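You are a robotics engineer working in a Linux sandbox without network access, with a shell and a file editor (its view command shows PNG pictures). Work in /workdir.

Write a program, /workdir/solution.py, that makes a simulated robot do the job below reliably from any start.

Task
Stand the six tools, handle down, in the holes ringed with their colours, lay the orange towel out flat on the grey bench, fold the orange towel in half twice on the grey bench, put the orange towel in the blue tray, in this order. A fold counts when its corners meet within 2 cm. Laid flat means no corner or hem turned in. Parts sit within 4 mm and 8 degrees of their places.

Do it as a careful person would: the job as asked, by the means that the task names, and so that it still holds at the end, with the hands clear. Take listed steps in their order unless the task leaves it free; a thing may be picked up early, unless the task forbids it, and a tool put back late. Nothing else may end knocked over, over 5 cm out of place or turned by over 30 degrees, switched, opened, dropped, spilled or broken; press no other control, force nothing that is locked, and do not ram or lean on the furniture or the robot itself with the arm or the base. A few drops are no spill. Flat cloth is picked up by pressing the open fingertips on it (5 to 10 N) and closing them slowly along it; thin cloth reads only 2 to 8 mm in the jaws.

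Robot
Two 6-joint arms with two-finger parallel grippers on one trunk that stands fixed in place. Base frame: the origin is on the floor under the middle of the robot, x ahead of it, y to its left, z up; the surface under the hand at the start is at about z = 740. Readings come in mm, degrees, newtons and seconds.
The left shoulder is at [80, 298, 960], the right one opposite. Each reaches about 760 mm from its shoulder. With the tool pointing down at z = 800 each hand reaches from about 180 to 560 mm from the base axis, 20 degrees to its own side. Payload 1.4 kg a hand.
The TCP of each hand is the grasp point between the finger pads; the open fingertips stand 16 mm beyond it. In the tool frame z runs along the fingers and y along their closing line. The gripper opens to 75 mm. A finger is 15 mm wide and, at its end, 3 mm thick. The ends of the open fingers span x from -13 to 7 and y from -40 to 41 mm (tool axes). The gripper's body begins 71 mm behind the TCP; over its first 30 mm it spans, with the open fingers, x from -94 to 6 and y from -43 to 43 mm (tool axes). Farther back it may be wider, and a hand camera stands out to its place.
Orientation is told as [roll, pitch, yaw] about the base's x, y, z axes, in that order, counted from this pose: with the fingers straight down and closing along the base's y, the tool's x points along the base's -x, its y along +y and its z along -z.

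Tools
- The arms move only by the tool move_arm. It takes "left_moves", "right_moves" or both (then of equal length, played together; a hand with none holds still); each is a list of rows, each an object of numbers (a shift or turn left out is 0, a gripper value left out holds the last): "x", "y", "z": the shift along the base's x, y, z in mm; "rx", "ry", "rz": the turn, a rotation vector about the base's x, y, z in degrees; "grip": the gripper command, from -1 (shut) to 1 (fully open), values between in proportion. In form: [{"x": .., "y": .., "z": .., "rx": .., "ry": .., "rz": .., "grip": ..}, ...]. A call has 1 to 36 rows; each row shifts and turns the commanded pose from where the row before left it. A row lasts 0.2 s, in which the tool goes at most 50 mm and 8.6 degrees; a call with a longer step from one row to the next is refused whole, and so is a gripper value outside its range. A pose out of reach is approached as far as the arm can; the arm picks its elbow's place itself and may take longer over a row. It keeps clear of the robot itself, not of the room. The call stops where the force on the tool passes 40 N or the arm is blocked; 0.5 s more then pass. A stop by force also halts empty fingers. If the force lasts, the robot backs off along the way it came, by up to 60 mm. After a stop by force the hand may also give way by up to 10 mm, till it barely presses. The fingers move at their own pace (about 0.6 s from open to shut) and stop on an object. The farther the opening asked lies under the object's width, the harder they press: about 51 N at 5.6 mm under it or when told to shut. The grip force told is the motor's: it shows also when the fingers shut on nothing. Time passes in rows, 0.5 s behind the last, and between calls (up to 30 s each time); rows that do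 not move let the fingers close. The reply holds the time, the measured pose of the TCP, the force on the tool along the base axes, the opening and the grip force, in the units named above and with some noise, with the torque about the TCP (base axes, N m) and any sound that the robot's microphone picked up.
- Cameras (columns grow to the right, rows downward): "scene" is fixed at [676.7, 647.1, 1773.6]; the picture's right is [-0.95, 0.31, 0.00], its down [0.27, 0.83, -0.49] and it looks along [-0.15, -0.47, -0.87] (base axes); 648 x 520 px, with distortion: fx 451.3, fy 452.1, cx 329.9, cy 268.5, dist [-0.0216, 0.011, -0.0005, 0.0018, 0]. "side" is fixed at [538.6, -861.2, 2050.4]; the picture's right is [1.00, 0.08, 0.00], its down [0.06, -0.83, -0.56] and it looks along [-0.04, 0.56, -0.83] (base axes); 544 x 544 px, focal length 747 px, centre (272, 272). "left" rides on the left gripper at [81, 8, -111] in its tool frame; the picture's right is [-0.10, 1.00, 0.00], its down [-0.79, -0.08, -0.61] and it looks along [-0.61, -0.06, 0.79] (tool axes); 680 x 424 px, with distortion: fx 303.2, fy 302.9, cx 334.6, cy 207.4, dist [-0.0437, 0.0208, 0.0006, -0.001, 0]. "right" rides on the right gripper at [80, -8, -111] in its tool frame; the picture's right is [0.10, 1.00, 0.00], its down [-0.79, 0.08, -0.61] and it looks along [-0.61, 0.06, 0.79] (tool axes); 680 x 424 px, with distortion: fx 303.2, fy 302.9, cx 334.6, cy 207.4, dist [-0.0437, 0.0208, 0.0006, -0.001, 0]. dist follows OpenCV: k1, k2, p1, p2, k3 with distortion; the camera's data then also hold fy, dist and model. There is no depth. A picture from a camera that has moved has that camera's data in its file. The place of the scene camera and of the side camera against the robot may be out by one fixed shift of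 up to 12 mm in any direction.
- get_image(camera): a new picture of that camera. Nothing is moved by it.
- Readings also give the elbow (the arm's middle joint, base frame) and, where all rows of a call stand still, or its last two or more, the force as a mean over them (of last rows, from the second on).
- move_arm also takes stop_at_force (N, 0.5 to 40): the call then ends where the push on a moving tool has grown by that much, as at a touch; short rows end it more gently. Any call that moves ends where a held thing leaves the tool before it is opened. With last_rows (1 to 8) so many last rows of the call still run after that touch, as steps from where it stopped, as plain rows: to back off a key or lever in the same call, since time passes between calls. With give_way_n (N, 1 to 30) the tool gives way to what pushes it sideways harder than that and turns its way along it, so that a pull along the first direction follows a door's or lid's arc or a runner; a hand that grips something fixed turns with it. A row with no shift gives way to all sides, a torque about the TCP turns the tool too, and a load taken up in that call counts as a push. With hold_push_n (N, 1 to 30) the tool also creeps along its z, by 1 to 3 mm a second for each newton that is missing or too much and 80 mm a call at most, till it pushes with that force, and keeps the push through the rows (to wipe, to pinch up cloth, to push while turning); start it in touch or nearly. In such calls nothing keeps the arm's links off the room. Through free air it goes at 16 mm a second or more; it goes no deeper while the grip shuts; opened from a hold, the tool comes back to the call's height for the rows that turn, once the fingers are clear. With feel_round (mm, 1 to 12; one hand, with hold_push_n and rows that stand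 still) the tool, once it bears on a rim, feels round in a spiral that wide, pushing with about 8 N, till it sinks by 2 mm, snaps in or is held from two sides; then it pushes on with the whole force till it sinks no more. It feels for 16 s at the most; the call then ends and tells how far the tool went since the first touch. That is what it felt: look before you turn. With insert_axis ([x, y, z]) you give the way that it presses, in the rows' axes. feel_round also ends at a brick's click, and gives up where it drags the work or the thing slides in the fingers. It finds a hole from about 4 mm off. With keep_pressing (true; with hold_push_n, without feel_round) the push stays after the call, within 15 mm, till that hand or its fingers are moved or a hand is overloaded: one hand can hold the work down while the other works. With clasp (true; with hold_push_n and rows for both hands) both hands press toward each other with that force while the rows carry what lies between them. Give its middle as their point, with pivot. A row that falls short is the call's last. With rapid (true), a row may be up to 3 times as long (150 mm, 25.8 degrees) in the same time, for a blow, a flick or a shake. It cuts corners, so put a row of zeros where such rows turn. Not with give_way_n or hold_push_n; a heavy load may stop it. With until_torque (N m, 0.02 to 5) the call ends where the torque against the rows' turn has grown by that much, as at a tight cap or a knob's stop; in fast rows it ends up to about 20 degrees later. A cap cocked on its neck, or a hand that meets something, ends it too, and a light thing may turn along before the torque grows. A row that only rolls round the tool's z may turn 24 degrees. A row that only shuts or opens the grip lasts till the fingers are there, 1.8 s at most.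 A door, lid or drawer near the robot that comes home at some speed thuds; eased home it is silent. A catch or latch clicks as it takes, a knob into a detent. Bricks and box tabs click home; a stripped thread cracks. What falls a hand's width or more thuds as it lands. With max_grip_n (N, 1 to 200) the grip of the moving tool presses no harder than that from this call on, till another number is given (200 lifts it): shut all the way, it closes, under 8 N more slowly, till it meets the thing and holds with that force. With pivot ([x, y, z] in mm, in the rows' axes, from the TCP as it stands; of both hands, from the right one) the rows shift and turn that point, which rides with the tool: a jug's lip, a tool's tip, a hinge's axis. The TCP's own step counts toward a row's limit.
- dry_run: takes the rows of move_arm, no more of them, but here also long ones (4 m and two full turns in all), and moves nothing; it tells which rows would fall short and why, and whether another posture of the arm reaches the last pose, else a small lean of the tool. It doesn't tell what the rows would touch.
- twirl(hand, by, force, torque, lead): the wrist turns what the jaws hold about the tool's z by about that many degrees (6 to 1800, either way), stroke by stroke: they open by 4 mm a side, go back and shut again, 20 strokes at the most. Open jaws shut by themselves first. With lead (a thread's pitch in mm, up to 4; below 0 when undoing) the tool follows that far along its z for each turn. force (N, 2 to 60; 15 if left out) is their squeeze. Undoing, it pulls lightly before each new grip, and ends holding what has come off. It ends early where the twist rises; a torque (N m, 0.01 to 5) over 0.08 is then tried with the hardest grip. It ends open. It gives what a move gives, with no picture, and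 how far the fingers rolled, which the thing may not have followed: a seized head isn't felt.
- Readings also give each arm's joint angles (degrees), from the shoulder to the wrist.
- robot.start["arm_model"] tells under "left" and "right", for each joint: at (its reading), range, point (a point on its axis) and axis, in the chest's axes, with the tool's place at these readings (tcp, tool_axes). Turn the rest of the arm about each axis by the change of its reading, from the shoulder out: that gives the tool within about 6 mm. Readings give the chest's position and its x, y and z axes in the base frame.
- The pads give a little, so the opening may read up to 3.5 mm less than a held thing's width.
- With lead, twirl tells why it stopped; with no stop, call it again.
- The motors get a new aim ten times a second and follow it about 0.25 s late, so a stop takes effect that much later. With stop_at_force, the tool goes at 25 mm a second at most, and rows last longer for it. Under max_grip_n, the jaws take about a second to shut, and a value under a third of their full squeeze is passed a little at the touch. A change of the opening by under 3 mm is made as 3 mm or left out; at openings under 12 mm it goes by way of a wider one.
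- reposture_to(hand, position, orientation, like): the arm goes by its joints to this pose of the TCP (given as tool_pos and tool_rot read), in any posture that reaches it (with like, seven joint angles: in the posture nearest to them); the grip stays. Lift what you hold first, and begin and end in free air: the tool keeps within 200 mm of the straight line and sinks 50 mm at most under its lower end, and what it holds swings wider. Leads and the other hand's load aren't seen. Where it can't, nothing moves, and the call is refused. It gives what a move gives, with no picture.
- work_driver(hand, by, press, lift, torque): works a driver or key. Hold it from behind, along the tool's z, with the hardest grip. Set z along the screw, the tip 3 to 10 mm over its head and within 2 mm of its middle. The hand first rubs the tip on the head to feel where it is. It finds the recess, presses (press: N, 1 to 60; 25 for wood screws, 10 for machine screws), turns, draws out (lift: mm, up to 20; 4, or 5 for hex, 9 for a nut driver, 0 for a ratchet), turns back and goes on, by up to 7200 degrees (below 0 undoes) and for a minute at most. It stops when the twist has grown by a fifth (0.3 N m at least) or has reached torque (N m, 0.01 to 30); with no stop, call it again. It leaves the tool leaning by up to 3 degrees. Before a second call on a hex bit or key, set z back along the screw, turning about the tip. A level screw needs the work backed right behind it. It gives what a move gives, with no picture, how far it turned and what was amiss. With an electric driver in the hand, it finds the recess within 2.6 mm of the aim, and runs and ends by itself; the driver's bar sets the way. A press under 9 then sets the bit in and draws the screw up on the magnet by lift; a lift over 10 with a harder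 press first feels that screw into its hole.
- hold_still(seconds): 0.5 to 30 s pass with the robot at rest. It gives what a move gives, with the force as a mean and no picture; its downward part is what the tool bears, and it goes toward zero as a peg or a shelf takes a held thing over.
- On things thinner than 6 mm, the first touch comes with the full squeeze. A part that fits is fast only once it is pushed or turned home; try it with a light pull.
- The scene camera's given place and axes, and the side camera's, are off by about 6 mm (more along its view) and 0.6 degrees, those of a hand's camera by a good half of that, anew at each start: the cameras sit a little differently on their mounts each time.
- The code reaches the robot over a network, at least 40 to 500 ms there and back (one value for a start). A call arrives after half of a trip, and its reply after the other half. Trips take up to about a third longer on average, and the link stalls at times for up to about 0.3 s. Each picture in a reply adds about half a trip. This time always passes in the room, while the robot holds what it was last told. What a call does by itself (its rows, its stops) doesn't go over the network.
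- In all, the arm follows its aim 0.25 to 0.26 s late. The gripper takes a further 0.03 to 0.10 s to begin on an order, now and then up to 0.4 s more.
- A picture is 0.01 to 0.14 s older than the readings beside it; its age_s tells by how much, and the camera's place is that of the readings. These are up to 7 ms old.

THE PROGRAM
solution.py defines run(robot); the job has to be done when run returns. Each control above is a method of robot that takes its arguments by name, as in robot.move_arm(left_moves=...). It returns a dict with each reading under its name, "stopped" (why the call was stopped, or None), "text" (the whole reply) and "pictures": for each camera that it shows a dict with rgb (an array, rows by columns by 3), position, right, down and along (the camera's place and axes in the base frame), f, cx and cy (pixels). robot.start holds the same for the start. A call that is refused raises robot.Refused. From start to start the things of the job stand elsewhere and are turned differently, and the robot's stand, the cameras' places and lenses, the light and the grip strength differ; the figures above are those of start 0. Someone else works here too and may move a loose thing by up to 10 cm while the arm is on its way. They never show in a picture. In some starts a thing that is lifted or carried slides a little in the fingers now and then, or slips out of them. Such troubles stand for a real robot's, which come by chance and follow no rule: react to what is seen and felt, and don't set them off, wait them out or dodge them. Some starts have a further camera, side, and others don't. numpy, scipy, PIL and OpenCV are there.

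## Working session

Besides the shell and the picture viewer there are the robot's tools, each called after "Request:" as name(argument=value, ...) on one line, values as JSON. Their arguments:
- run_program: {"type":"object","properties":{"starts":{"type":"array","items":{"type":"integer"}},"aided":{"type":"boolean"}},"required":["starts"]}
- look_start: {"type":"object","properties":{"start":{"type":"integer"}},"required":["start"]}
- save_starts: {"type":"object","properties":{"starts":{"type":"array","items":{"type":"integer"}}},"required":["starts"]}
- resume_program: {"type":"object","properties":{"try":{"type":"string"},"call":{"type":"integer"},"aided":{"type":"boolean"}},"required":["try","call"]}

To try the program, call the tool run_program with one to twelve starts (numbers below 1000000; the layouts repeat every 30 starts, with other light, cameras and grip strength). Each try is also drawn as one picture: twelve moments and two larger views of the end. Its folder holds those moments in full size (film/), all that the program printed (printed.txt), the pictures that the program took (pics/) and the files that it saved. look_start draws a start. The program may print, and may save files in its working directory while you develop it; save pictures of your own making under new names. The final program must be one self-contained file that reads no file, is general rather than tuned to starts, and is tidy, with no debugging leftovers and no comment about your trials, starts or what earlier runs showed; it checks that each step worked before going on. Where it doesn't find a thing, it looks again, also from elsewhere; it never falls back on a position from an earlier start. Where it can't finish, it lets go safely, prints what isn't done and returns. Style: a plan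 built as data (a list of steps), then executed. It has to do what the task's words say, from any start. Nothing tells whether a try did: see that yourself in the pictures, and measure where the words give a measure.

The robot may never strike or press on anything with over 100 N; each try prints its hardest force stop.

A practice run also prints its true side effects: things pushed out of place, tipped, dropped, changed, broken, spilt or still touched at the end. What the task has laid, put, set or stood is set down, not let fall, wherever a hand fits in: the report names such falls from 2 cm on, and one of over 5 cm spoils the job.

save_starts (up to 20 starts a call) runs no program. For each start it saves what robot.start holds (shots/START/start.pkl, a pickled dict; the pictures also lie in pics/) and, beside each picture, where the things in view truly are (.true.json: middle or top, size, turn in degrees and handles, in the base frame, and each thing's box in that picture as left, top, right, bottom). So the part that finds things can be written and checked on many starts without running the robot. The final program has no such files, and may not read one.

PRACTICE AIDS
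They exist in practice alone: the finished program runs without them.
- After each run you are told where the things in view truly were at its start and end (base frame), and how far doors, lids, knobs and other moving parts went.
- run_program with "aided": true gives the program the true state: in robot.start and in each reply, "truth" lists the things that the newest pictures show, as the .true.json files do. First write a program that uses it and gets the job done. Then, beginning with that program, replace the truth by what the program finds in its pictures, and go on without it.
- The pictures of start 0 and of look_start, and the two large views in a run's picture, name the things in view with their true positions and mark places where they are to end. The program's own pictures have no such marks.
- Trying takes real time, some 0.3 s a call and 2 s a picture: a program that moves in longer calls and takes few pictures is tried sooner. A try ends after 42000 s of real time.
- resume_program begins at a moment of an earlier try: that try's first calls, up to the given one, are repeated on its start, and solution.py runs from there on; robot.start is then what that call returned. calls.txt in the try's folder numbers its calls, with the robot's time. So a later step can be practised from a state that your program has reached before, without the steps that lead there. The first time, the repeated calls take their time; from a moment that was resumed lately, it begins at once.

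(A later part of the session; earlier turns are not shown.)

```bash
cd /workdir/dev; wc -l src/*.py; cat ed.py; cat final.py
```

```text
   164 src/10_geometry.py
   108 src/20_views.py
   206 src/30_board.py
   275 src/40_arms.py
   312 src/50_survey.py
   393 src/60_tools.py
   124 src/65_reach.py
   263 src/68_finding.py
   174 src/70_cloth.py
   107 src/72_tray.py
   276 src/74_flatten.py
   406 src/76_fold.py
    91 src/90_plan.py
  2899 total
def sub(f,a,b,n=1):
    f='/workdir/dev/src/'+f if '/' not in f else f
    s=open(f).read(); assert a in s,(f,a); open(f,'w').write(s.replace(a,b) if n==0 else s.replace(a,b,n))
def cut(f,a,b,new):
    "replace from the start of a up to (not including) b; b=None: to the end"
    f='/workdir/dev/src/'+f if '/' not in f else f
    s=open(f).read(); i=s.index(a); j=len(s) if b is None else s.index(b,i+1); open(f,'w').write(s[:i]+new+s[j:])
"Builds the tidy solution.py from src, and checks it."
import ast, glob, re, sys, builtins
HEAD = '''"""Stands six tools in their holes, lays a towel flat, folds it twice and puts it in a tray.

The robot first finds the tool board and calibrates both arms and all cameras on it. It then works through a list
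of steps (build_plan). Each step is checked in fresh pictures, and is done again if its result does not hold."""

'''
src = ''.join(open(f).read() for f in sorted(glob.glob('/workdir/dev/src/[0-9]*.py')))
drop = re.compile(r'\s*((LOG|DUMP|CHECKPOINT)\(|if fold.state is FLAT: ORDER\(\)|robot = Spy\()')
out = HEAD + ''.join(l for l in src.splitlines(True) if not drop.match(l))
tree = ast.parse(out)
open(sys.argv[1] if len(sys.argv) > 1 else '/workdir/solution.py', 'w').write(out)
loads = [n.id for n in ast.walk(tree) if isinstance(n, ast.Name) and isinstance(n.ctx, ast.Load)]
attrs = [n.attr for n in ast.walk(tree) if isinstance(n, ast.Attribute) and isinstance(n.ctx, ast.Load)]
top = {}
for n in tree.body:
    if isinstance(n, (ast.FunctionDef, ast.ClassDef)):
        if n.name in top: print('TWICE', n.name)
        top[n.name] = n
    elif isinstance(n, (ast.Import, ast.ImportFrom)):
        for a in n.names: top[a.asname or a.name] = n
    elif isinstance(n, ast.Assign):
        for t in ast.walk(n):
            if isinstance(t, ast.Name) and isinstance(t.ctx, ast.Store):
                if t.id in top: print('TWICE', t.id)
                top[t.id] = n
print('unused top', [k for k in top if k not in loads])
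print('unused methods', [m.name for c in tree.body if isinstance(c, ast.ClassDef) for m in c.body if isinstance(m, ast.FunctionDef) and m.name not in attrs and not m.name.startswith('__')])
print('unused attrs', {n.attr for n in ast.walk(tree) if isinstance(n, ast.Attribute) and isinstance(n.ctx, ast.Store)} - set(attrs))
def funcs():
    for n in tree.body:
        if isinstance(n, ast.FunctionDef): yield n
        if isinstance(n, ast.ClassDef): yield from (m for m in n.body if isinstance(m, ast.FunctionDef))
for f in funcs():
    st = {n.id for n in ast.walk(f) if isinstance(n, ast.Name) and isinstance(n.ctx, ast.Store)} | {n.name for n in ast.walk(f) if isinstance(n, ast.ExceptHandler) and n.name}
    args = {n.arg for n in ast.walk(f) if isinstance(n, ast.arg)} | {n.name for n in ast.walk(f) if isinstance(n, ast.FunctionDef) and n is not f}
    ld = {n.id for n in ast.walk(f) if isinstance(n, ast.Name) and isinstance(n.ctx, ast.Load)}
    if (st | args) - ld - {'_', 'self'}: print('unused in', f.name, (st | args) - ld - {'_', 'self'})
    if ld - st - args - set(top) - set(dir(builtins)): print('UNDEFINED in', f.name, ld - st - args - set(top) - set(dir(builtins)))
    if (st | args) & set(top): print('shadows in', f.name, (st | args) & set(top))
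lines = out.splitlines()
print(len(lines), 'lines; longest', max(map(len, lines)), '; over 150:', sum(len(l) > 150 for l in lines), '; over 160:', sum(len(l) > 160 for l in lines))
```

```bash
cd /workdir/dev; cat src/90_plan.py
```

```text
# ---------------------------------------------------------------- the plan
# A step's check, if it has one, tells from fresh views of the bench whether its result holds.

Step = namedtuple('Step', 'name action check tries')


def build_plan(scene):
    """First the tools that lie next to the stand, while it leaves the wrist room, and each half from the middle outward; then the towel."""
    colours = sorted(COLOURS, key=lambda colour: (3, 4, 5, 2, 1, 0).index(scene.board.notches[colour]))
    return [Step('stand the %s tool in its hole' % colour, partial(stand_tool, colour=colour), None, 1) for colour in colours] + [
        Step('lay the towel flat', lay_flat, lies_flat, 16),
        Step('fold the towel in half', partial(fold_over, fold=FIRST_FOLD), lies_halved, 16),
        Step('allow for the thickness of the second fold', set_back, lies_in_two, 20),
        Step('turn the towel lengthwise', turn_towel, lies_turned, 32),
        Step('fold the towel in half again', partial(fold_over, fold=SECOND_FOLD), lies_quartered, 14),
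        Step('put the towel in the tray', put_in_tray, lies_in_tray, 9),
        Step('put the tray back', return_tray, None, 2),
        Step('see that all tools stand', check_tools, None, 2)]


def attempt(scene, name, action, *arguments):
    """The result of an action, True if it has none, or False if it fails."""
    try:
        result = action(scene, *arguments)
    except Exception as trouble:  # whatever goes wrong, the robot has to be able to let go
        scene.rig.say('Could not %s: %s' % (name, trouble))
        LOG('TROUBLE', trouble, CORNERS(), '' if isinstance(trouble, Failure) else traceback.format_exc())
        return False
    return True if result is None else result


def clear_hands(scene):
    put_down(scene)
    withdraw(scene.rig)


def inspect(scene):
    """Frees both hands and returns fresh views of the bench."""
    put_down(scene)
    views = overview(scene, scene.rig.arms.values())
    DUMP('after', views)
    if fit_tray(scene, views[1:3]):
        scene.book_tray()
    return views


def execute(scene, plan):
    """Works through the plan, going back as far as a failed step has undone earlier ones; returns the steps left undone."""
    used, k, missed = dict.fromkeys(plan, 0), 0, 0
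    while k < len(plan) and used[plan[k]] < plan[k].tries:
        step = plan[k]
        used[step] += 1
        LOG('STEP', step.name)
        worked, views = attempt(scene, step.name, step.action), None
        if step.check:
            views = attempt(scene, 'look at the bench', inspect)
            if not views and attempt(scene, 'take the hands clear', clear_hands):
                views = attempt(scene, 'look at the bench', inspect)
            if not views:
                break
            worked = worked and attempt(scene, 'check the towel', step.check, views)
        scene.rig.say('%s: %s' % ('Done' if worked else 'Not yet done', step.name))
        LOG('DONE' if worked else 'NOT DONE', step.name, REPORT(), STACK())
        CHECKPOINT(step.name, scene)
        if worked:
            k, missed = k + 1, 0
        elif views:
            if scene.rig.spent > 1:
                break
            missed += 1
            while plan[k - 1].check and not (missed < 4 and attempt(scene, 'check the towel', plan[k - 1].check, views)):
                k -= 1
    return plan[k:]


def run(robot):
    robot = Spy(robot); VAR.update(MAIN_VAR)
    scene = Scene(robot)
    if attempt(scene, 'find the tools', survey):
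        CHECKPOINT('surveyed', scene)
        undone = [step.name for step in execute(scene, build_plan(scene))]
        if undone and scene.tray:
            attempt(scene, 'put the tray back', return_tray)
        undone = undone or ['make the corners %s meet' % where for where, gap in scene.gaps.items() if gap > CORNERS_MEET]
    else:
        undone = ['the whole job']
    attempt(scene, 'take the hands clear', clear_hands)
    LOG('LEFT', undone, REPORT())
    print('Not done: %s.' % '; '.join(undone) if undone else 'All done.')
```

```bash
cd /workdir/dev; cat src/76_fold.py
```

```text
# ---------------------------------------------------------------- folding the towel
# A state of the towel: its height at the near, right, far and left side, the bounds of its length (along x) and width,
# how far a corner may be missing, and the area that creases may cover.

State = namedtuple('State', 'heights least most lack creases')
SPREAD = State((LAYER,) * 4, (345, 270), (430, 315), 20, np.inf)
FLAT = State((LAYER,) * 4, (398, 285), (430, 312), 14, 400)
HALVED = State((16, 12, 12, 12), (188, 275), (225, 328), 24, np.inf)
DOUBLED = State(HALVED.heights, (170, 265), (250, 345), 40, np.inf)
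TURNED = State((12, 12, 12, 16), (275, 188), (328, 225), 24, np.inf)
QUARTERED = State((24, 22, 22, 26), (132, 178), (172, 230), 34, np.inf)
CORNERS_MEET = 20.0
# The gap that is taken, against the share of the time spent: narrow while there is time to fold anew, and at last any.
PATIENCE = (0.35, 0.72, 0.86), (16.5, CORNERS_MEET, 60)
HEM_BULGE = {2: 2.8, 4: 1.5}  # how much wider the gap looks between so many layers
PEER_DISTANCE = 178.0
# The second fold's thickness brings its inner layer forward. So the first fold's upper right corner
# is laid a little to the left, and is set back farther once that fold holds.
FIRST_OFFSET, ALLOWANCE = 13.0, 23.0
NUDGES = 3

HEM_INSET = 21.0
HOVER = 60.0  # the height from which a hand looks at its corner
# A fold: the state before it; how far the hands lean and open for the pinch, how deep and hard they take the hem and how far they go
# along with it; how high they draw the hem, the length that is laid over, how far they roll to lay it down and how far they may part;
# where each hand ends, ahead and to the left of the place on the far hem that matches its grip; and their steps ahead and up from there.
Fold = namedtuple('Fold', 'state lean opening depth force follow lift radius roll stretch ends release')
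FIRST_FOLD = Fold(FLAT, lean=8.0, opening=54.0, depth=42.0, force=4.0, follow=0.0, lift=250.0, radius=168.0, roll=0.0, stretch=25.0,
                  ends={'left': (-41, 16, 0), 'right': (-50, 8, 0)}, release=((12, 3), (56, -2), (62, 80)))
SECOND_FOLD = Fold(TURNED, lean=21.0, opening=62.0, depth=53.0, force=8.0, follow=28.0, lift=116.0, radius=111.0, roll=15.0, stretch=8.0,
                   ends={'left': (-40, 1, 0), 'right': (-43, -1, 0)}, release=((22, 0), (26, 14), (62, 14), (66, 80)))
OWN_CORNERS = {'left': (0, 3), 'right': (1, 2)}  # the near and the far one


def peer(scene, arm, target, directions, yaw):
    """A close view of a target along the first direction that has room, with the hand's heading as near to yaw as it can be; or None."""
    other = scene.rig.other(arm)
    for direction in directions:
        axes = {swerve: swing_onto(-UP, direction) @ hand_axes(yaw + swerve, -17) for swerve in range(-180, 180, 15)}
        options = [(0.5 * abs(swerve), (target - PEER_DISTANCE * direction - R @ arm.mount()[0], R)) for swerve, R in axes.items()]
        cost, pose = cheapest(scene, arm, options, FULL_OPENING, rest_pose(other))
        LOG('   peer', arm.name, target, direction, yaw, cost, yaw_of(pose[1]), arm.slack(pose), scene.room(arm, pose, FULL_OPENING))
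        if cost < 150:
            travel(scene, {arm: pose, other: rest_pose(other)}, {arm: FULL_OPENING}, rest=4)
            return look(scene, arm.name, (target[:2] - 90, target[:2] + 90))
    return None


def around_corner(view, corner, z):
    """A fine plan of a corner's surroundings, and the cells in which the view shows the towel at this level."""
    plan = Plan(corner[:2] - 75, corner[:2] + 75, 0.5)
    cloth = (plan.lay(view, view.towel.astype(np.float32), z) > 0.5) & (length(plan.xy - corner[:2]) < 75)
    if cloth.sum() < 2000:
        raise Failure('its corner is not in view')
    return plan, cloth


def outmost(plan, mask, outward):
    out = plan.xy[mask] @ along(outward)[:2]
    return plan.xy[mask][out > out.max() - 1].mean(0)


def layer_corners(view, corner, outward, top):
    """Seen from above, the corner of the uppermost layer, which ends where the shading steps, and the ends of what stands out under it.

    Also tells whether that layer lies smooth behind its corner."""
    plan, stack = around_corner(view, corner, top)
    shading = plan.lay(view, np.log(view.rgb[..., :2].astype(np.float32).sum(2) + 10), top)
    fine, coarse = (np.dstack(np.gradient(cv2.GaussianBlur(shading, (0, 0), s), plan.cell)) for s in (1.6, 5.6))
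    steps = length(fine - coarse)
    even = steps < max(3.5 * np.median(steps[stack]), 0.008)
    upper = largest_patch(cv2.morphologyEx((stack & even).astype(np.uint8), cv2.MORPH_OPEN, disc(12)) > 0)
    points = [outmost(plan, upper, outward) + 5.3 * along(outward)[:2]] + [outmost(plan, stack, outward + swerve) for swerve in (-28, 0, 28)]
    behind = stack & ((plan.xy - points[0]) @ rz(outward + 135)[:2, :2] > 8).all(-1)
    return points, upper[behind].sum() > 0.9 * behind.sum()


def stacked_corners(scene, arm, corner, outward, layers):
    """The corners that lie stacked at one corner of the towel, the uppermost first, or None.

    The lowest of four is looked for from the side; the one above it may be hidden, and is placed by the first fold's shortfall."""
    floor = BENCH + floor_under(scene, at_height(corner, BENCH))
    top = floor + LAYER * layers + 1
    above = peer(scene, arm, at_height(corner, top), [-UP], outward + 180)
    if above is None:
        return None
    points, even = layer_corners(above, corner, outward, top)
    directions = [unit(along(outward + 135) - dip * UP) for dip in (0.6, 0.9, 1.3)]
    beside = layers > 2 and peer(scene, arm, at_height(points[2], (floor + top) / 2), directions, outward + 135)
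    DUMP('peer', ([above, beside or None], corner, outward, floor, top, (), np.array(STACK())))
    if beside:
        lowest = outmost(*around_corner(beside, points[2], floor - 2), outward - 22)
        points += [lowest + rz(outward + 45)[:2, :2] @ [4, scene.shortfall], lowest]
    LOG('  PEER', _STATE['n'], arm.name, floor, layers, even, cdist(points, points).max(), ((np.array(points[1:]) - points[0]) @ rz(outward + 45)[:2, :2]).round().tolist(), STACK())
    return np.array(points) if even else None


def gap_between(points, layers):
    return np.inf if points is None else cdist(points, points).max() - HEM_BULGE[layers]


def will_do(scene, where, gap):
    """Notes the gap between the corners, and tells whether to go on with it."""
    scene.gaps[where] = gap
    scene.rig.say('The corners %s %s' % (where, 'are %.0f mm apart' % gap if gap < np.inf else 'cannot be made out'))
    return min(gap, 59) < np.interp(scene.rig.spent, *PATIENCE)


def nudge(scene, corner, place, outward, layers, hop):
    """Pinches the uppermost layer's corner with the right hand, lifts it by hop, and lays it down at the place; it springs back a little."""
    arm, tip = scene.rig.right, Tip(at_height(corner, BENCH), outward + 180, 0)
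    LOG('NUDGE', layers, hop, (place - corner) @ rz(outward + 45)[:2, :2], STACK())
    peel(scene, {arm: tip}, layers)
    if is_holding(arm):
        R, height = arm.pose[1], BENCH + floor_under(scene, tip.point) + LAYER * layers + 10
        end = at_height(corner + 1.3 * (place - corner), height) + 25 * along(tip.inward)
        carry(scene, {arm: [(at_height(tips_of(arm.pose), height), R)] + [(end + hop * UP, R)] * bool(hop) + [(end, R)]}, speed=60, rest=3)
        scene.rig.settle({arm: tips_at(end, arm.pose[1])}, 2.0, 16 * UP, (1, 1, 0.3), tries=3)
    let_go(scene, {arm: [3 * along(outward) + 6 * UP, 10 * along(outward) + 60 * UP]}, 50)


def match_corners(scene, where, corner, outward, layers):
    """Whether the corners that lie stacked on the right meet; as long as it is the uppermost that lies astray, it is laid anew."""
    for left in range(NUDGES, -1, -1):
        points = stacked_corners(scene, scene.rig.right, corner, outward, layers)
        gap = gap_between(points, layers)
        if scene.just_folded and gap < np.inf and len(points) > 4:
            scene.trim -= 0.4 * np.clip(3 + (points[0] - points[-1]) @ along(outward + 45)[:2], -14, 14)
        scene.just_folded = False
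        if will_do(scene, where, gap):
            return True
        if not left or gap > 36 or length(points - points[0]).max() < gap:
            return False
        place = (points[2] + points[-1]) / 2 if layers > 2 else points[1] + FIRST_OFFSET * along(outward + 135)[:2]
        nudge(scene, points[0], place, outward, layers, 22)
        corner = points[2]


def lies_as(state, scene, views):
    """Whether the towel lies as a full, smooth rectangle of this state's size; notes its corners."""
    footprint = towel_footprint(views, BENCH + np.mean(state.heights) / 2)
    box = footprint.box()
    if box is None:
        return False
    scene.towel, _, share = fit_towel(views, box, state.heights, 0.08)
    sizes = sizes_of(scene.towel).reshape(2, 2)[:, ::-1]
    lack, creased = footprint.lack_at(scene.towel), footprint.creased_within(scene.towel)
    LOG('  slab', scene.towel.astype(int).tolist(), sizes.ravel().round(), share, 'lack', lack, 'creased', creased, CORNERS())
    return (sizes > state.least).all() and (sizes < state.most).all() and share > 0.68 and lack.max() < state.lack and creased < state.creases


def lies_halved(scene, views):
    """Whether the towel lies folded in half, with its corners meeting."""
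    if not lies_as(HALVED, scene, views):
        return False
    yaw = frame_yaw(scene.towel)
    left = stacked_corners(scene, scene.rig.left, scene.towel[3], yaw + 45, 2)
    scene.shortfall = 0.0 if left is None else max(((left - left[0]) @ along(yaw)[:2]).max() - HEM_BULGE[2], 0)
    return (will_do(scene, 'on the left of the first fold', gap_between(left, 2))
            and match_corners(scene, 'on the right of the first fold', scene.towel[2], yaw - 45, 2))


def lies_quartered(scene, views):
    """Whether the towel lies on the bench folded twice, with its corners meeting."""
    return (lies_as(QUARTERED, scene, views) and not floor_under(scene, at_height(scene.towel.mean(0), BENCH))
            and match_corners(scene, 'of the second fold', scene.towel[2], frame_yaw(scene.towel) - 45, 4))


def sight_corner(view, state, corners, k):
    """One of the towel's corners, refitted to the rims close by it."""
    uv = rim_of(view, view.towel, view.tray)
    close = length(view.on_level(uv, BENCH + LAYER)[:, :2] - corners[k]) < 80
    fitted, seen, _ = fit_slab([(view, uv[close])], corners, state.heights, 1.0)
    LOG('  corner', view.name, k, fitted[k], fitted[k] - corners[k], seen)
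    return at_height(fitted[k] if min(seen[k], seen[k - 1]) > 20 else corners[k], BENCH)


def sight_towel(scene, arm, state, k):
    """One of the towel's corners and the heading of its sides, as the hand above that corner sees them."""
    view = look(scene, arm.name)
    DUMP('hover', [view])
    corners, seen, share = fit_towel([view], scene.towel, state.heights, 0.15)
    LOG('  sight', arm.name, (corners - scene.towel).round().tolist(), seen, share)
    if share < 0.55 or min(seen[k], seen[k - 1]) < 30 or length(corners - scene.towel).min() > 22:
        raise Failure('the towel has moved')
    return sight_corner(view, state, corners, k), frame_yaw(corners)


def check_grips(scene, grips, opening):
    for arm, pose in grips.items():
        if arm.slack(pose) < 0 or scene.room(arm, pose, opening) < 3:
            raise Failure('the %s hand cannot get at the towel' % arm.name)


def hem_axes(fold, arm, ahead, roll=0.0):
    return turn(roll * along(ahead + 90)) @ hand_axes(ahead - 90 * arm.side, fold.lean)


def take_hem(scene, fold):
    """Pinches the near hem by its corners; returns the heading across it, and how far from its side of the towel each hand has it."""
    arms, ahead = scene.rig.arms.values(), heading(scene.towel[1] - scene.towel[0]) + 90

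    def grips_at(corners):
        grips = {arm: tips_at(corner + rz(ahead) @ [fold.depth - fold.opening / 2, -arm.side * HEM_INSET, 0], hem_axes(fold, arm, ahead, -3))
                 for arm, corner in corners.items()}
        check_grips(scene, grips, fold.opening)
        return grips

    grips = grips_at({arm: at_height(scene.towel[OWN_CORNERS[arm.name][0]], BENCH) for arm in arms})
    travel(scene, {arm: raised(grip, HOVER) for arm, grip in grips.items()}, dict.fromkeys(arms, fold.opening), rest=4)
    corners = {arm: sight_towel(scene, arm, fold.state, OWN_CORNERS[arm.name][0])[0] for arm in arms}
    if fold.state is FLAT: ORDER()
    pinch(scene.rig, {arm: (pose, shifted(pose, fold.follow * along(ahead))) for arm, pose in grips_at(corners).items()}, fold.opening, fold.force)
    check_holding(arms)
    LOG('  held', *[x for arm in arms for x in ((tips_of(arm.pose) - corners[arm]) @ rz(ahead), arm.width)], STACK())
    return ahead, {arm: (tips_of(arm.pose) - corners[arm]) @ along(ahead + 90) for arm in arms}


def sight_hem(scene, fold, arm, middle, ahead):
    """The last strip of what lies on the bench ahead of the hands, as this hand sees it; None if its hem does not lie clean."""
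    view = look(scene, arm.name)
    DUMP('apex', [view])
    footprint, width = towel_footprint([view]), sizes_of(scene.towel)[2]
    forth, across = ((footprint.cells - middle[:2]) @ rz(ahead)[:2, :2]).T
    if (abs(across) < width / 2).sum() < 500:
        return None
    strip = rectangle(middle + (np.percentile(forth[abs(across) < width / 2], 99) - 45) * along(ahead), ahead, (45, width / 2))
    corners, seen, _ = fit_towel([view], strip, fold.state.heights, 0.12)
    lack = footprint.lack_at(corners[2:])
    LOG('  apex', arm.name, arm.width, corners[2:].round().tolist(), (corners - strip)[2:].round().tolist(), seen, 'lack', lack, CORNERS())
    return corners if seen[2] > 60 and lack.max() < 6 + fold.state.lack else None


def fold_over(scene, fold):
    """Lifts the near hem, which draws the far one into reach, and lays it onto that one, each hand by the sight of its own corner."""
    rig, arms = scene.rig, scene.rig.arms.values()
    ahead, insets = take_hem(scene, fold)
    scene.just_folded, scene.open_side, scene.turns = True, -45, 0
    LOG('  trim', scene.trim)
    trim = np.clip(scene.trim, -10, 10) * (fold is SECOND_FOLD)
    held = {arm: at_height(tips_of(arm.pose), BENCH) for arm in arms}
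    middle, gap = sum(held.values()) / 2, length(held[rig.left] - held[rig.right])

    def carry_hem(points, way, speed):
        carry_cloth(scene, {arm: [(point + s * along(ahead) + z * UP, hem_axes(fold, arm, ahead, roll)) for s, z, roll in way]
                            for arm, point in points.items()}, speed, rest=4)

    def ends_for(corners):
        ends = {arm: corner + rz(ahead) @ np.add(fold.ends[arm.name], (trim, insets[arm], 0)) for arm, corner in corners.items()}
        ends[rig.left] -= max(length(ends[rig.left] - ends[rig.right]) - gap - fold.stretch, 0) * along(ahead + 90)
        return ends

    back = np.clip(scene.workplace[0] + 12 - middle[0], -70, 10)
    carry_hem({arm: point + 3 * arm.side * along(ahead + 90) for arm, point in held.items()},
              [(0, 60, 0), (back, fold.lift, 0), (back, fold.radius, 0)], 110)
    strips = [strip for arm in arms for strip in [sight_hem(scene, fold, arm, middle, ahead)] if strip is not None]
    if not strips:
        raise Failure('the far hem does not lie clean')
    strip = np.mean(strips, 0)
    ahead = heading(strip[3] - strip[2]) - 90
    carry_hem(ends_for({arm: at_height(strip[OWN_CORNERS[arm.name][1]], BENCH) for arm in arms}),
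              [(-0.84 * fold.radius, 1.02 * fold.radius, 0), (-45, HOVER, fold.roll)], 90)
    views = [look(scene, arm.name) for arm in arms]
    DUMP('near', views)
    ends = ends_for({arm: sight_corner(view, fold.state, strip, OWN_CORNERS[arm.name][1]) for arm, view in zip(arms, views)})
    carry_hem(ends, [(0, 10 + fold.state.heights[2], fold.roll)], 60)
    LOG('  before', *[x for arm in ends for x in (tips_of(arm.pose) - ends[arm], arm.width)], STACK())
    rig.settle({arm: tips_at(end + (10 + fold.state.heights[2]) * UP, arm.pose[1]) for arm, end in ends.items()}, 2.0, 16 * UP, (1, 1, 0.3), tries=3)
    LOG('  down', *[x for arm in ends for x in (ends[arm][:2], (tips_of(arm.pose) - ends[arm]), arm.width)], 'gap', gap, length(ends[rig.left] - ends[rig.right]), STACK())
    let_go(scene, dict.fromkeys(arms, [s * along(ahead) + z * UP for s, z in fold.release]), 50)


def set_back(scene):
    """Sets the halved towel's upper right corner back by the allowance for the second fold."""
    corner, outward = scene.towel[2], frame_yaw(scene.towel) - 45
    axes = rz(outward + 45)[:2, :2]
    for left in range(NUDGES, -1, -1):
        points = stacked_corners(scene, scene.rig.right, corner, outward, 2)
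        if points is None:
            break
        ahead, back = (points[0] - points[1]) @ axes
        scene.rig.say('The upper corner lies %.0f mm back and %.0f mm ahead' % (back, ahead))
        if not left or abs(ahead) < 10 - 1.3 * left and abs(back - ALLOWANCE - 1) < 8 - 1.2 * left:
            return
        nudge(scene, points[0], points[1] + axes @ [-2, ALLOWANCE], outward, 2, 0)
        corner = points[2]
    if not will_do(scene, 'on the right of the first fold', np.inf):
        raise Failure('its corner does not lie smooth')


def lies_in_two(scene, views):
    return lies_as(TURNED, scene, views) or lies_as(HALVED, scene, views)


def turning_left(scene):
    """The turn and the shift that bring the halved towel lengthwise onto the workplace."""
    corners, sizes = scene.towel, sizes_of(scene.towel)
    angle = wrap(-frame_yaw(corners) + 90 * (sizes[0] > sizes[1]) + 45, 180) - 45
    return angle, scene.workplace + [TOWEL_WIDTH / 2 + 12, 0] - corners.mean(0)


def lies_turned(scene, views):
    if not lies_as(TURNED, scene, views):
        return False
    angle, shift = turning_left(scene)
    return abs(angle) < 10 and -30 < shift[0] < 20 and abs(shift[1]) < 30


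def turn_towel(scene):
    """Slides the halved towel round by two fingertips until it lies lengthwise."""
    angle, shift = turning_left(scene)
    middle, radius = at_height(scene.towel.mean(0), BENCH + 2 * LAYER), 120.0
    start, angle = 33 - angle, 1.05 * angle
    LOG('  TURN', angle, shift, start, STACK())
    scene.turns += 1
    slide(scene, {arm: [(middle + s * at_height(shift, 0) + arm.side * (radius + s * abs(angle) / 30) * along(start + s * angle),
                         hand_axes(start + s * angle - 85)) for s in np.linspace(0, 1, 2 + int(abs(angle) / 18))]
                  for arm in scene.rig.arms.values()}, 1.5 * scene.turns)


# ---------------------------------------------------------------- putting the towel in the tray
# The folded towel is carried by the corner at which its own four corners lie, so that these cannot part.

Hold = namedtuple('Hold', 'across opening depth follow side run')
HANG_HEIGHT = 272.0
HOLD = Hold(90.0, 64.0, 56.0, 27.0, 30.0, 20.0)
# The way by which it is laid down: the distance from where the hand ends, the height, and the hand's roll.
LANDING = (190, HANG_HEIGHT, 12), (180, 200, 12), (120, 150, 12), (50, 80, 15), (10, 35, 20), (0, 14, 20)


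def packet_axes(inward, lean, roll):
    """The right hand's axes across the folded towel's corner, rolled so that the outer finger stands lower."""
    return turn(-roll * along(inward + 90)) @ hand_axes(inward - 90, lean)


def packet_grip(scene, corner, inward):
    """The least lean with which the right hand reaches the folded towel's corner, and its poses as it begins to close and as it ends."""
    arm, point = scene.rig.right, corner + rz(inward) @ [HOLD.depth - HOLD.opening / 2, HOLD.side, 0]
    for lean in (6, 12, 18, 24, 30):
        grip = (tips_at(point + HOLD.opening / 2 * np.sin(np.radians(14)) * UP, packet_axes(inward, lean, 14)),
                tips_at(point + HOLD.follow * along(inward), packet_axes(inward, lean, 30)))
        if min(map(arm.slack, grip)) > 6:
            break
    check_grips(scene, {arm: raised(grip[0], 4)}, HOLD.opening)
    return lean, grip


def take_packet(scene):
    """Pinches the folded towel by its open corner, with the outer finger on the bench, and lifts it until it hangs; returns the hand's lean."""
    rig, arm = scene.rig, scene.rig.right
    _, grip = packet_grip(scene, at_height(scene.towel[2], BENCH), frame_yaw(scene.towel) + HOLD.across)
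    travel(scene, {arm: raised(grip[0], 80), rig.left: rest_pose(rig.left)}, {arm: HOLD.opening}, rest=4)
    corner, yaw = sight_towel(scene, arm, QUARTERED, 2)
    inward = yaw + HOLD.across
    lean, grip = packet_grip(scene, corner, inward)
    pinch(rig, {arm: grip}, HOLD.opening, 9.0)
    check_holding([arm])
    tips = tips_of(arm.pose)
    LOG('  HELD', arm.width, lean, (tips - corner) @ rz(inward), ((STACK() - tips) @ rz(inward)).round().tolist())
    carry_cloth(scene, {arm: [(tips + s * along(inward + HOLD.run) + z * UP, packet_axes(inward, lean, 12))
                              for s, z in ((10, 60), (60, 150), (110, HANG_HEIGHT))]}, speed=100, rest=2)
    LOG('  HUNG', arm.width, ((STACK() - tips_of(arm.pose)) @ rz(inward)).round().tolist())
    return lean


def lay_packet(scene, frame, lean, way, rest):
    """Takes the hanging towel along a part of the way by which it comes to lie lengthwise about the origin of a frame."""
    grip = np.array([-94, -75, TRAY_FLOOR]) + rz(HOLD.across - 90) @ [HOLD.depth - HOLD.opening / 2 + HOLD.follow - 6, HOLD.side, 0]
    arm, end, inward = scene.rig.right, frame[0] + frame[1] @ grip, heading(frame[1][:, 0]) + HOLD.across - 90
    carry_cloth(scene, {arm: [(end + s * along(inward + HOLD.run) + z * UP, packet_axes(inward, lean, roll))
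                              for s, z, roll in way]}, speed=100, rest=rest)
    LOG('  IN', arm.width, (tips_of(arm.pose) - end) @ rz(inward), ((STACK() - end) @ rz(inward)).round().tolist())
    return inward


def put_in_tray(scene):
    """Lays the folded towel into the tray, which is looked at anew while the towel hangs over it."""
    rig = scene.rig
    lean = take_packet(scene)
    lay_packet(scene, scene.tray.pose, lean, LANDING[:1], 4)
    views = [look(scene, name) for name in ['right', *rig.fixed]]
    DUMP('lifted', views)
    fit_tray(scene, views)
    scene.tray_touched, scene.open_side = True, scene.tray.yaw - 135
    inward = lay_packet(scene, scene.tray.pose, lean, LANDING, 2)
    let_go(scene, {rig.right: [s * along(inward) + z * UP for s, z in ((-10, 10), (-50, 22), (-56, 90))]}, 50)


def lies_in_tray(scene, views):
    """Whether the towel lies within the tray's walls and has kept its shape, as seen from above."""
    find_tray(scene, views[1:3])
    look_at(scene.rig, scene.rig.right, scene.tray.pose[0], 400)
    views = [look(scene, 'right')]
    DUMP('intray', views)
    fit_tray(scene, views)
    footprint = towel_footprint(views, BENCH + 22)
    box = footprint.box()
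    if box is None:
        return False
    beyond, sizes = np.percentile(outside_sides(scene.tray.corners, footprint.cells).max(1), 99.5), np.sort(sizes_of(box)[:2])
    LOG('  in tray', footprint.area, sizes, footprint.area / sizes.prod(), beyond, scene.tray.to_local(at_height(box.mean(0), BENCH)), frame_yaw(box) - scene.tray.yaw, scene.tray.pose[0], scene.tray.yaw, CORNERS())
    if beyond > 2 or (sizes < QUARTERED.least).any() or (sizes > np.add(QUARTERED.most, 12)).any() or footprint.area < 0.78 * sizes.prod():
        return False
    return match_corners(scene, 'in the tray', box[1], frame_yaw(box) - 135, 4)
```

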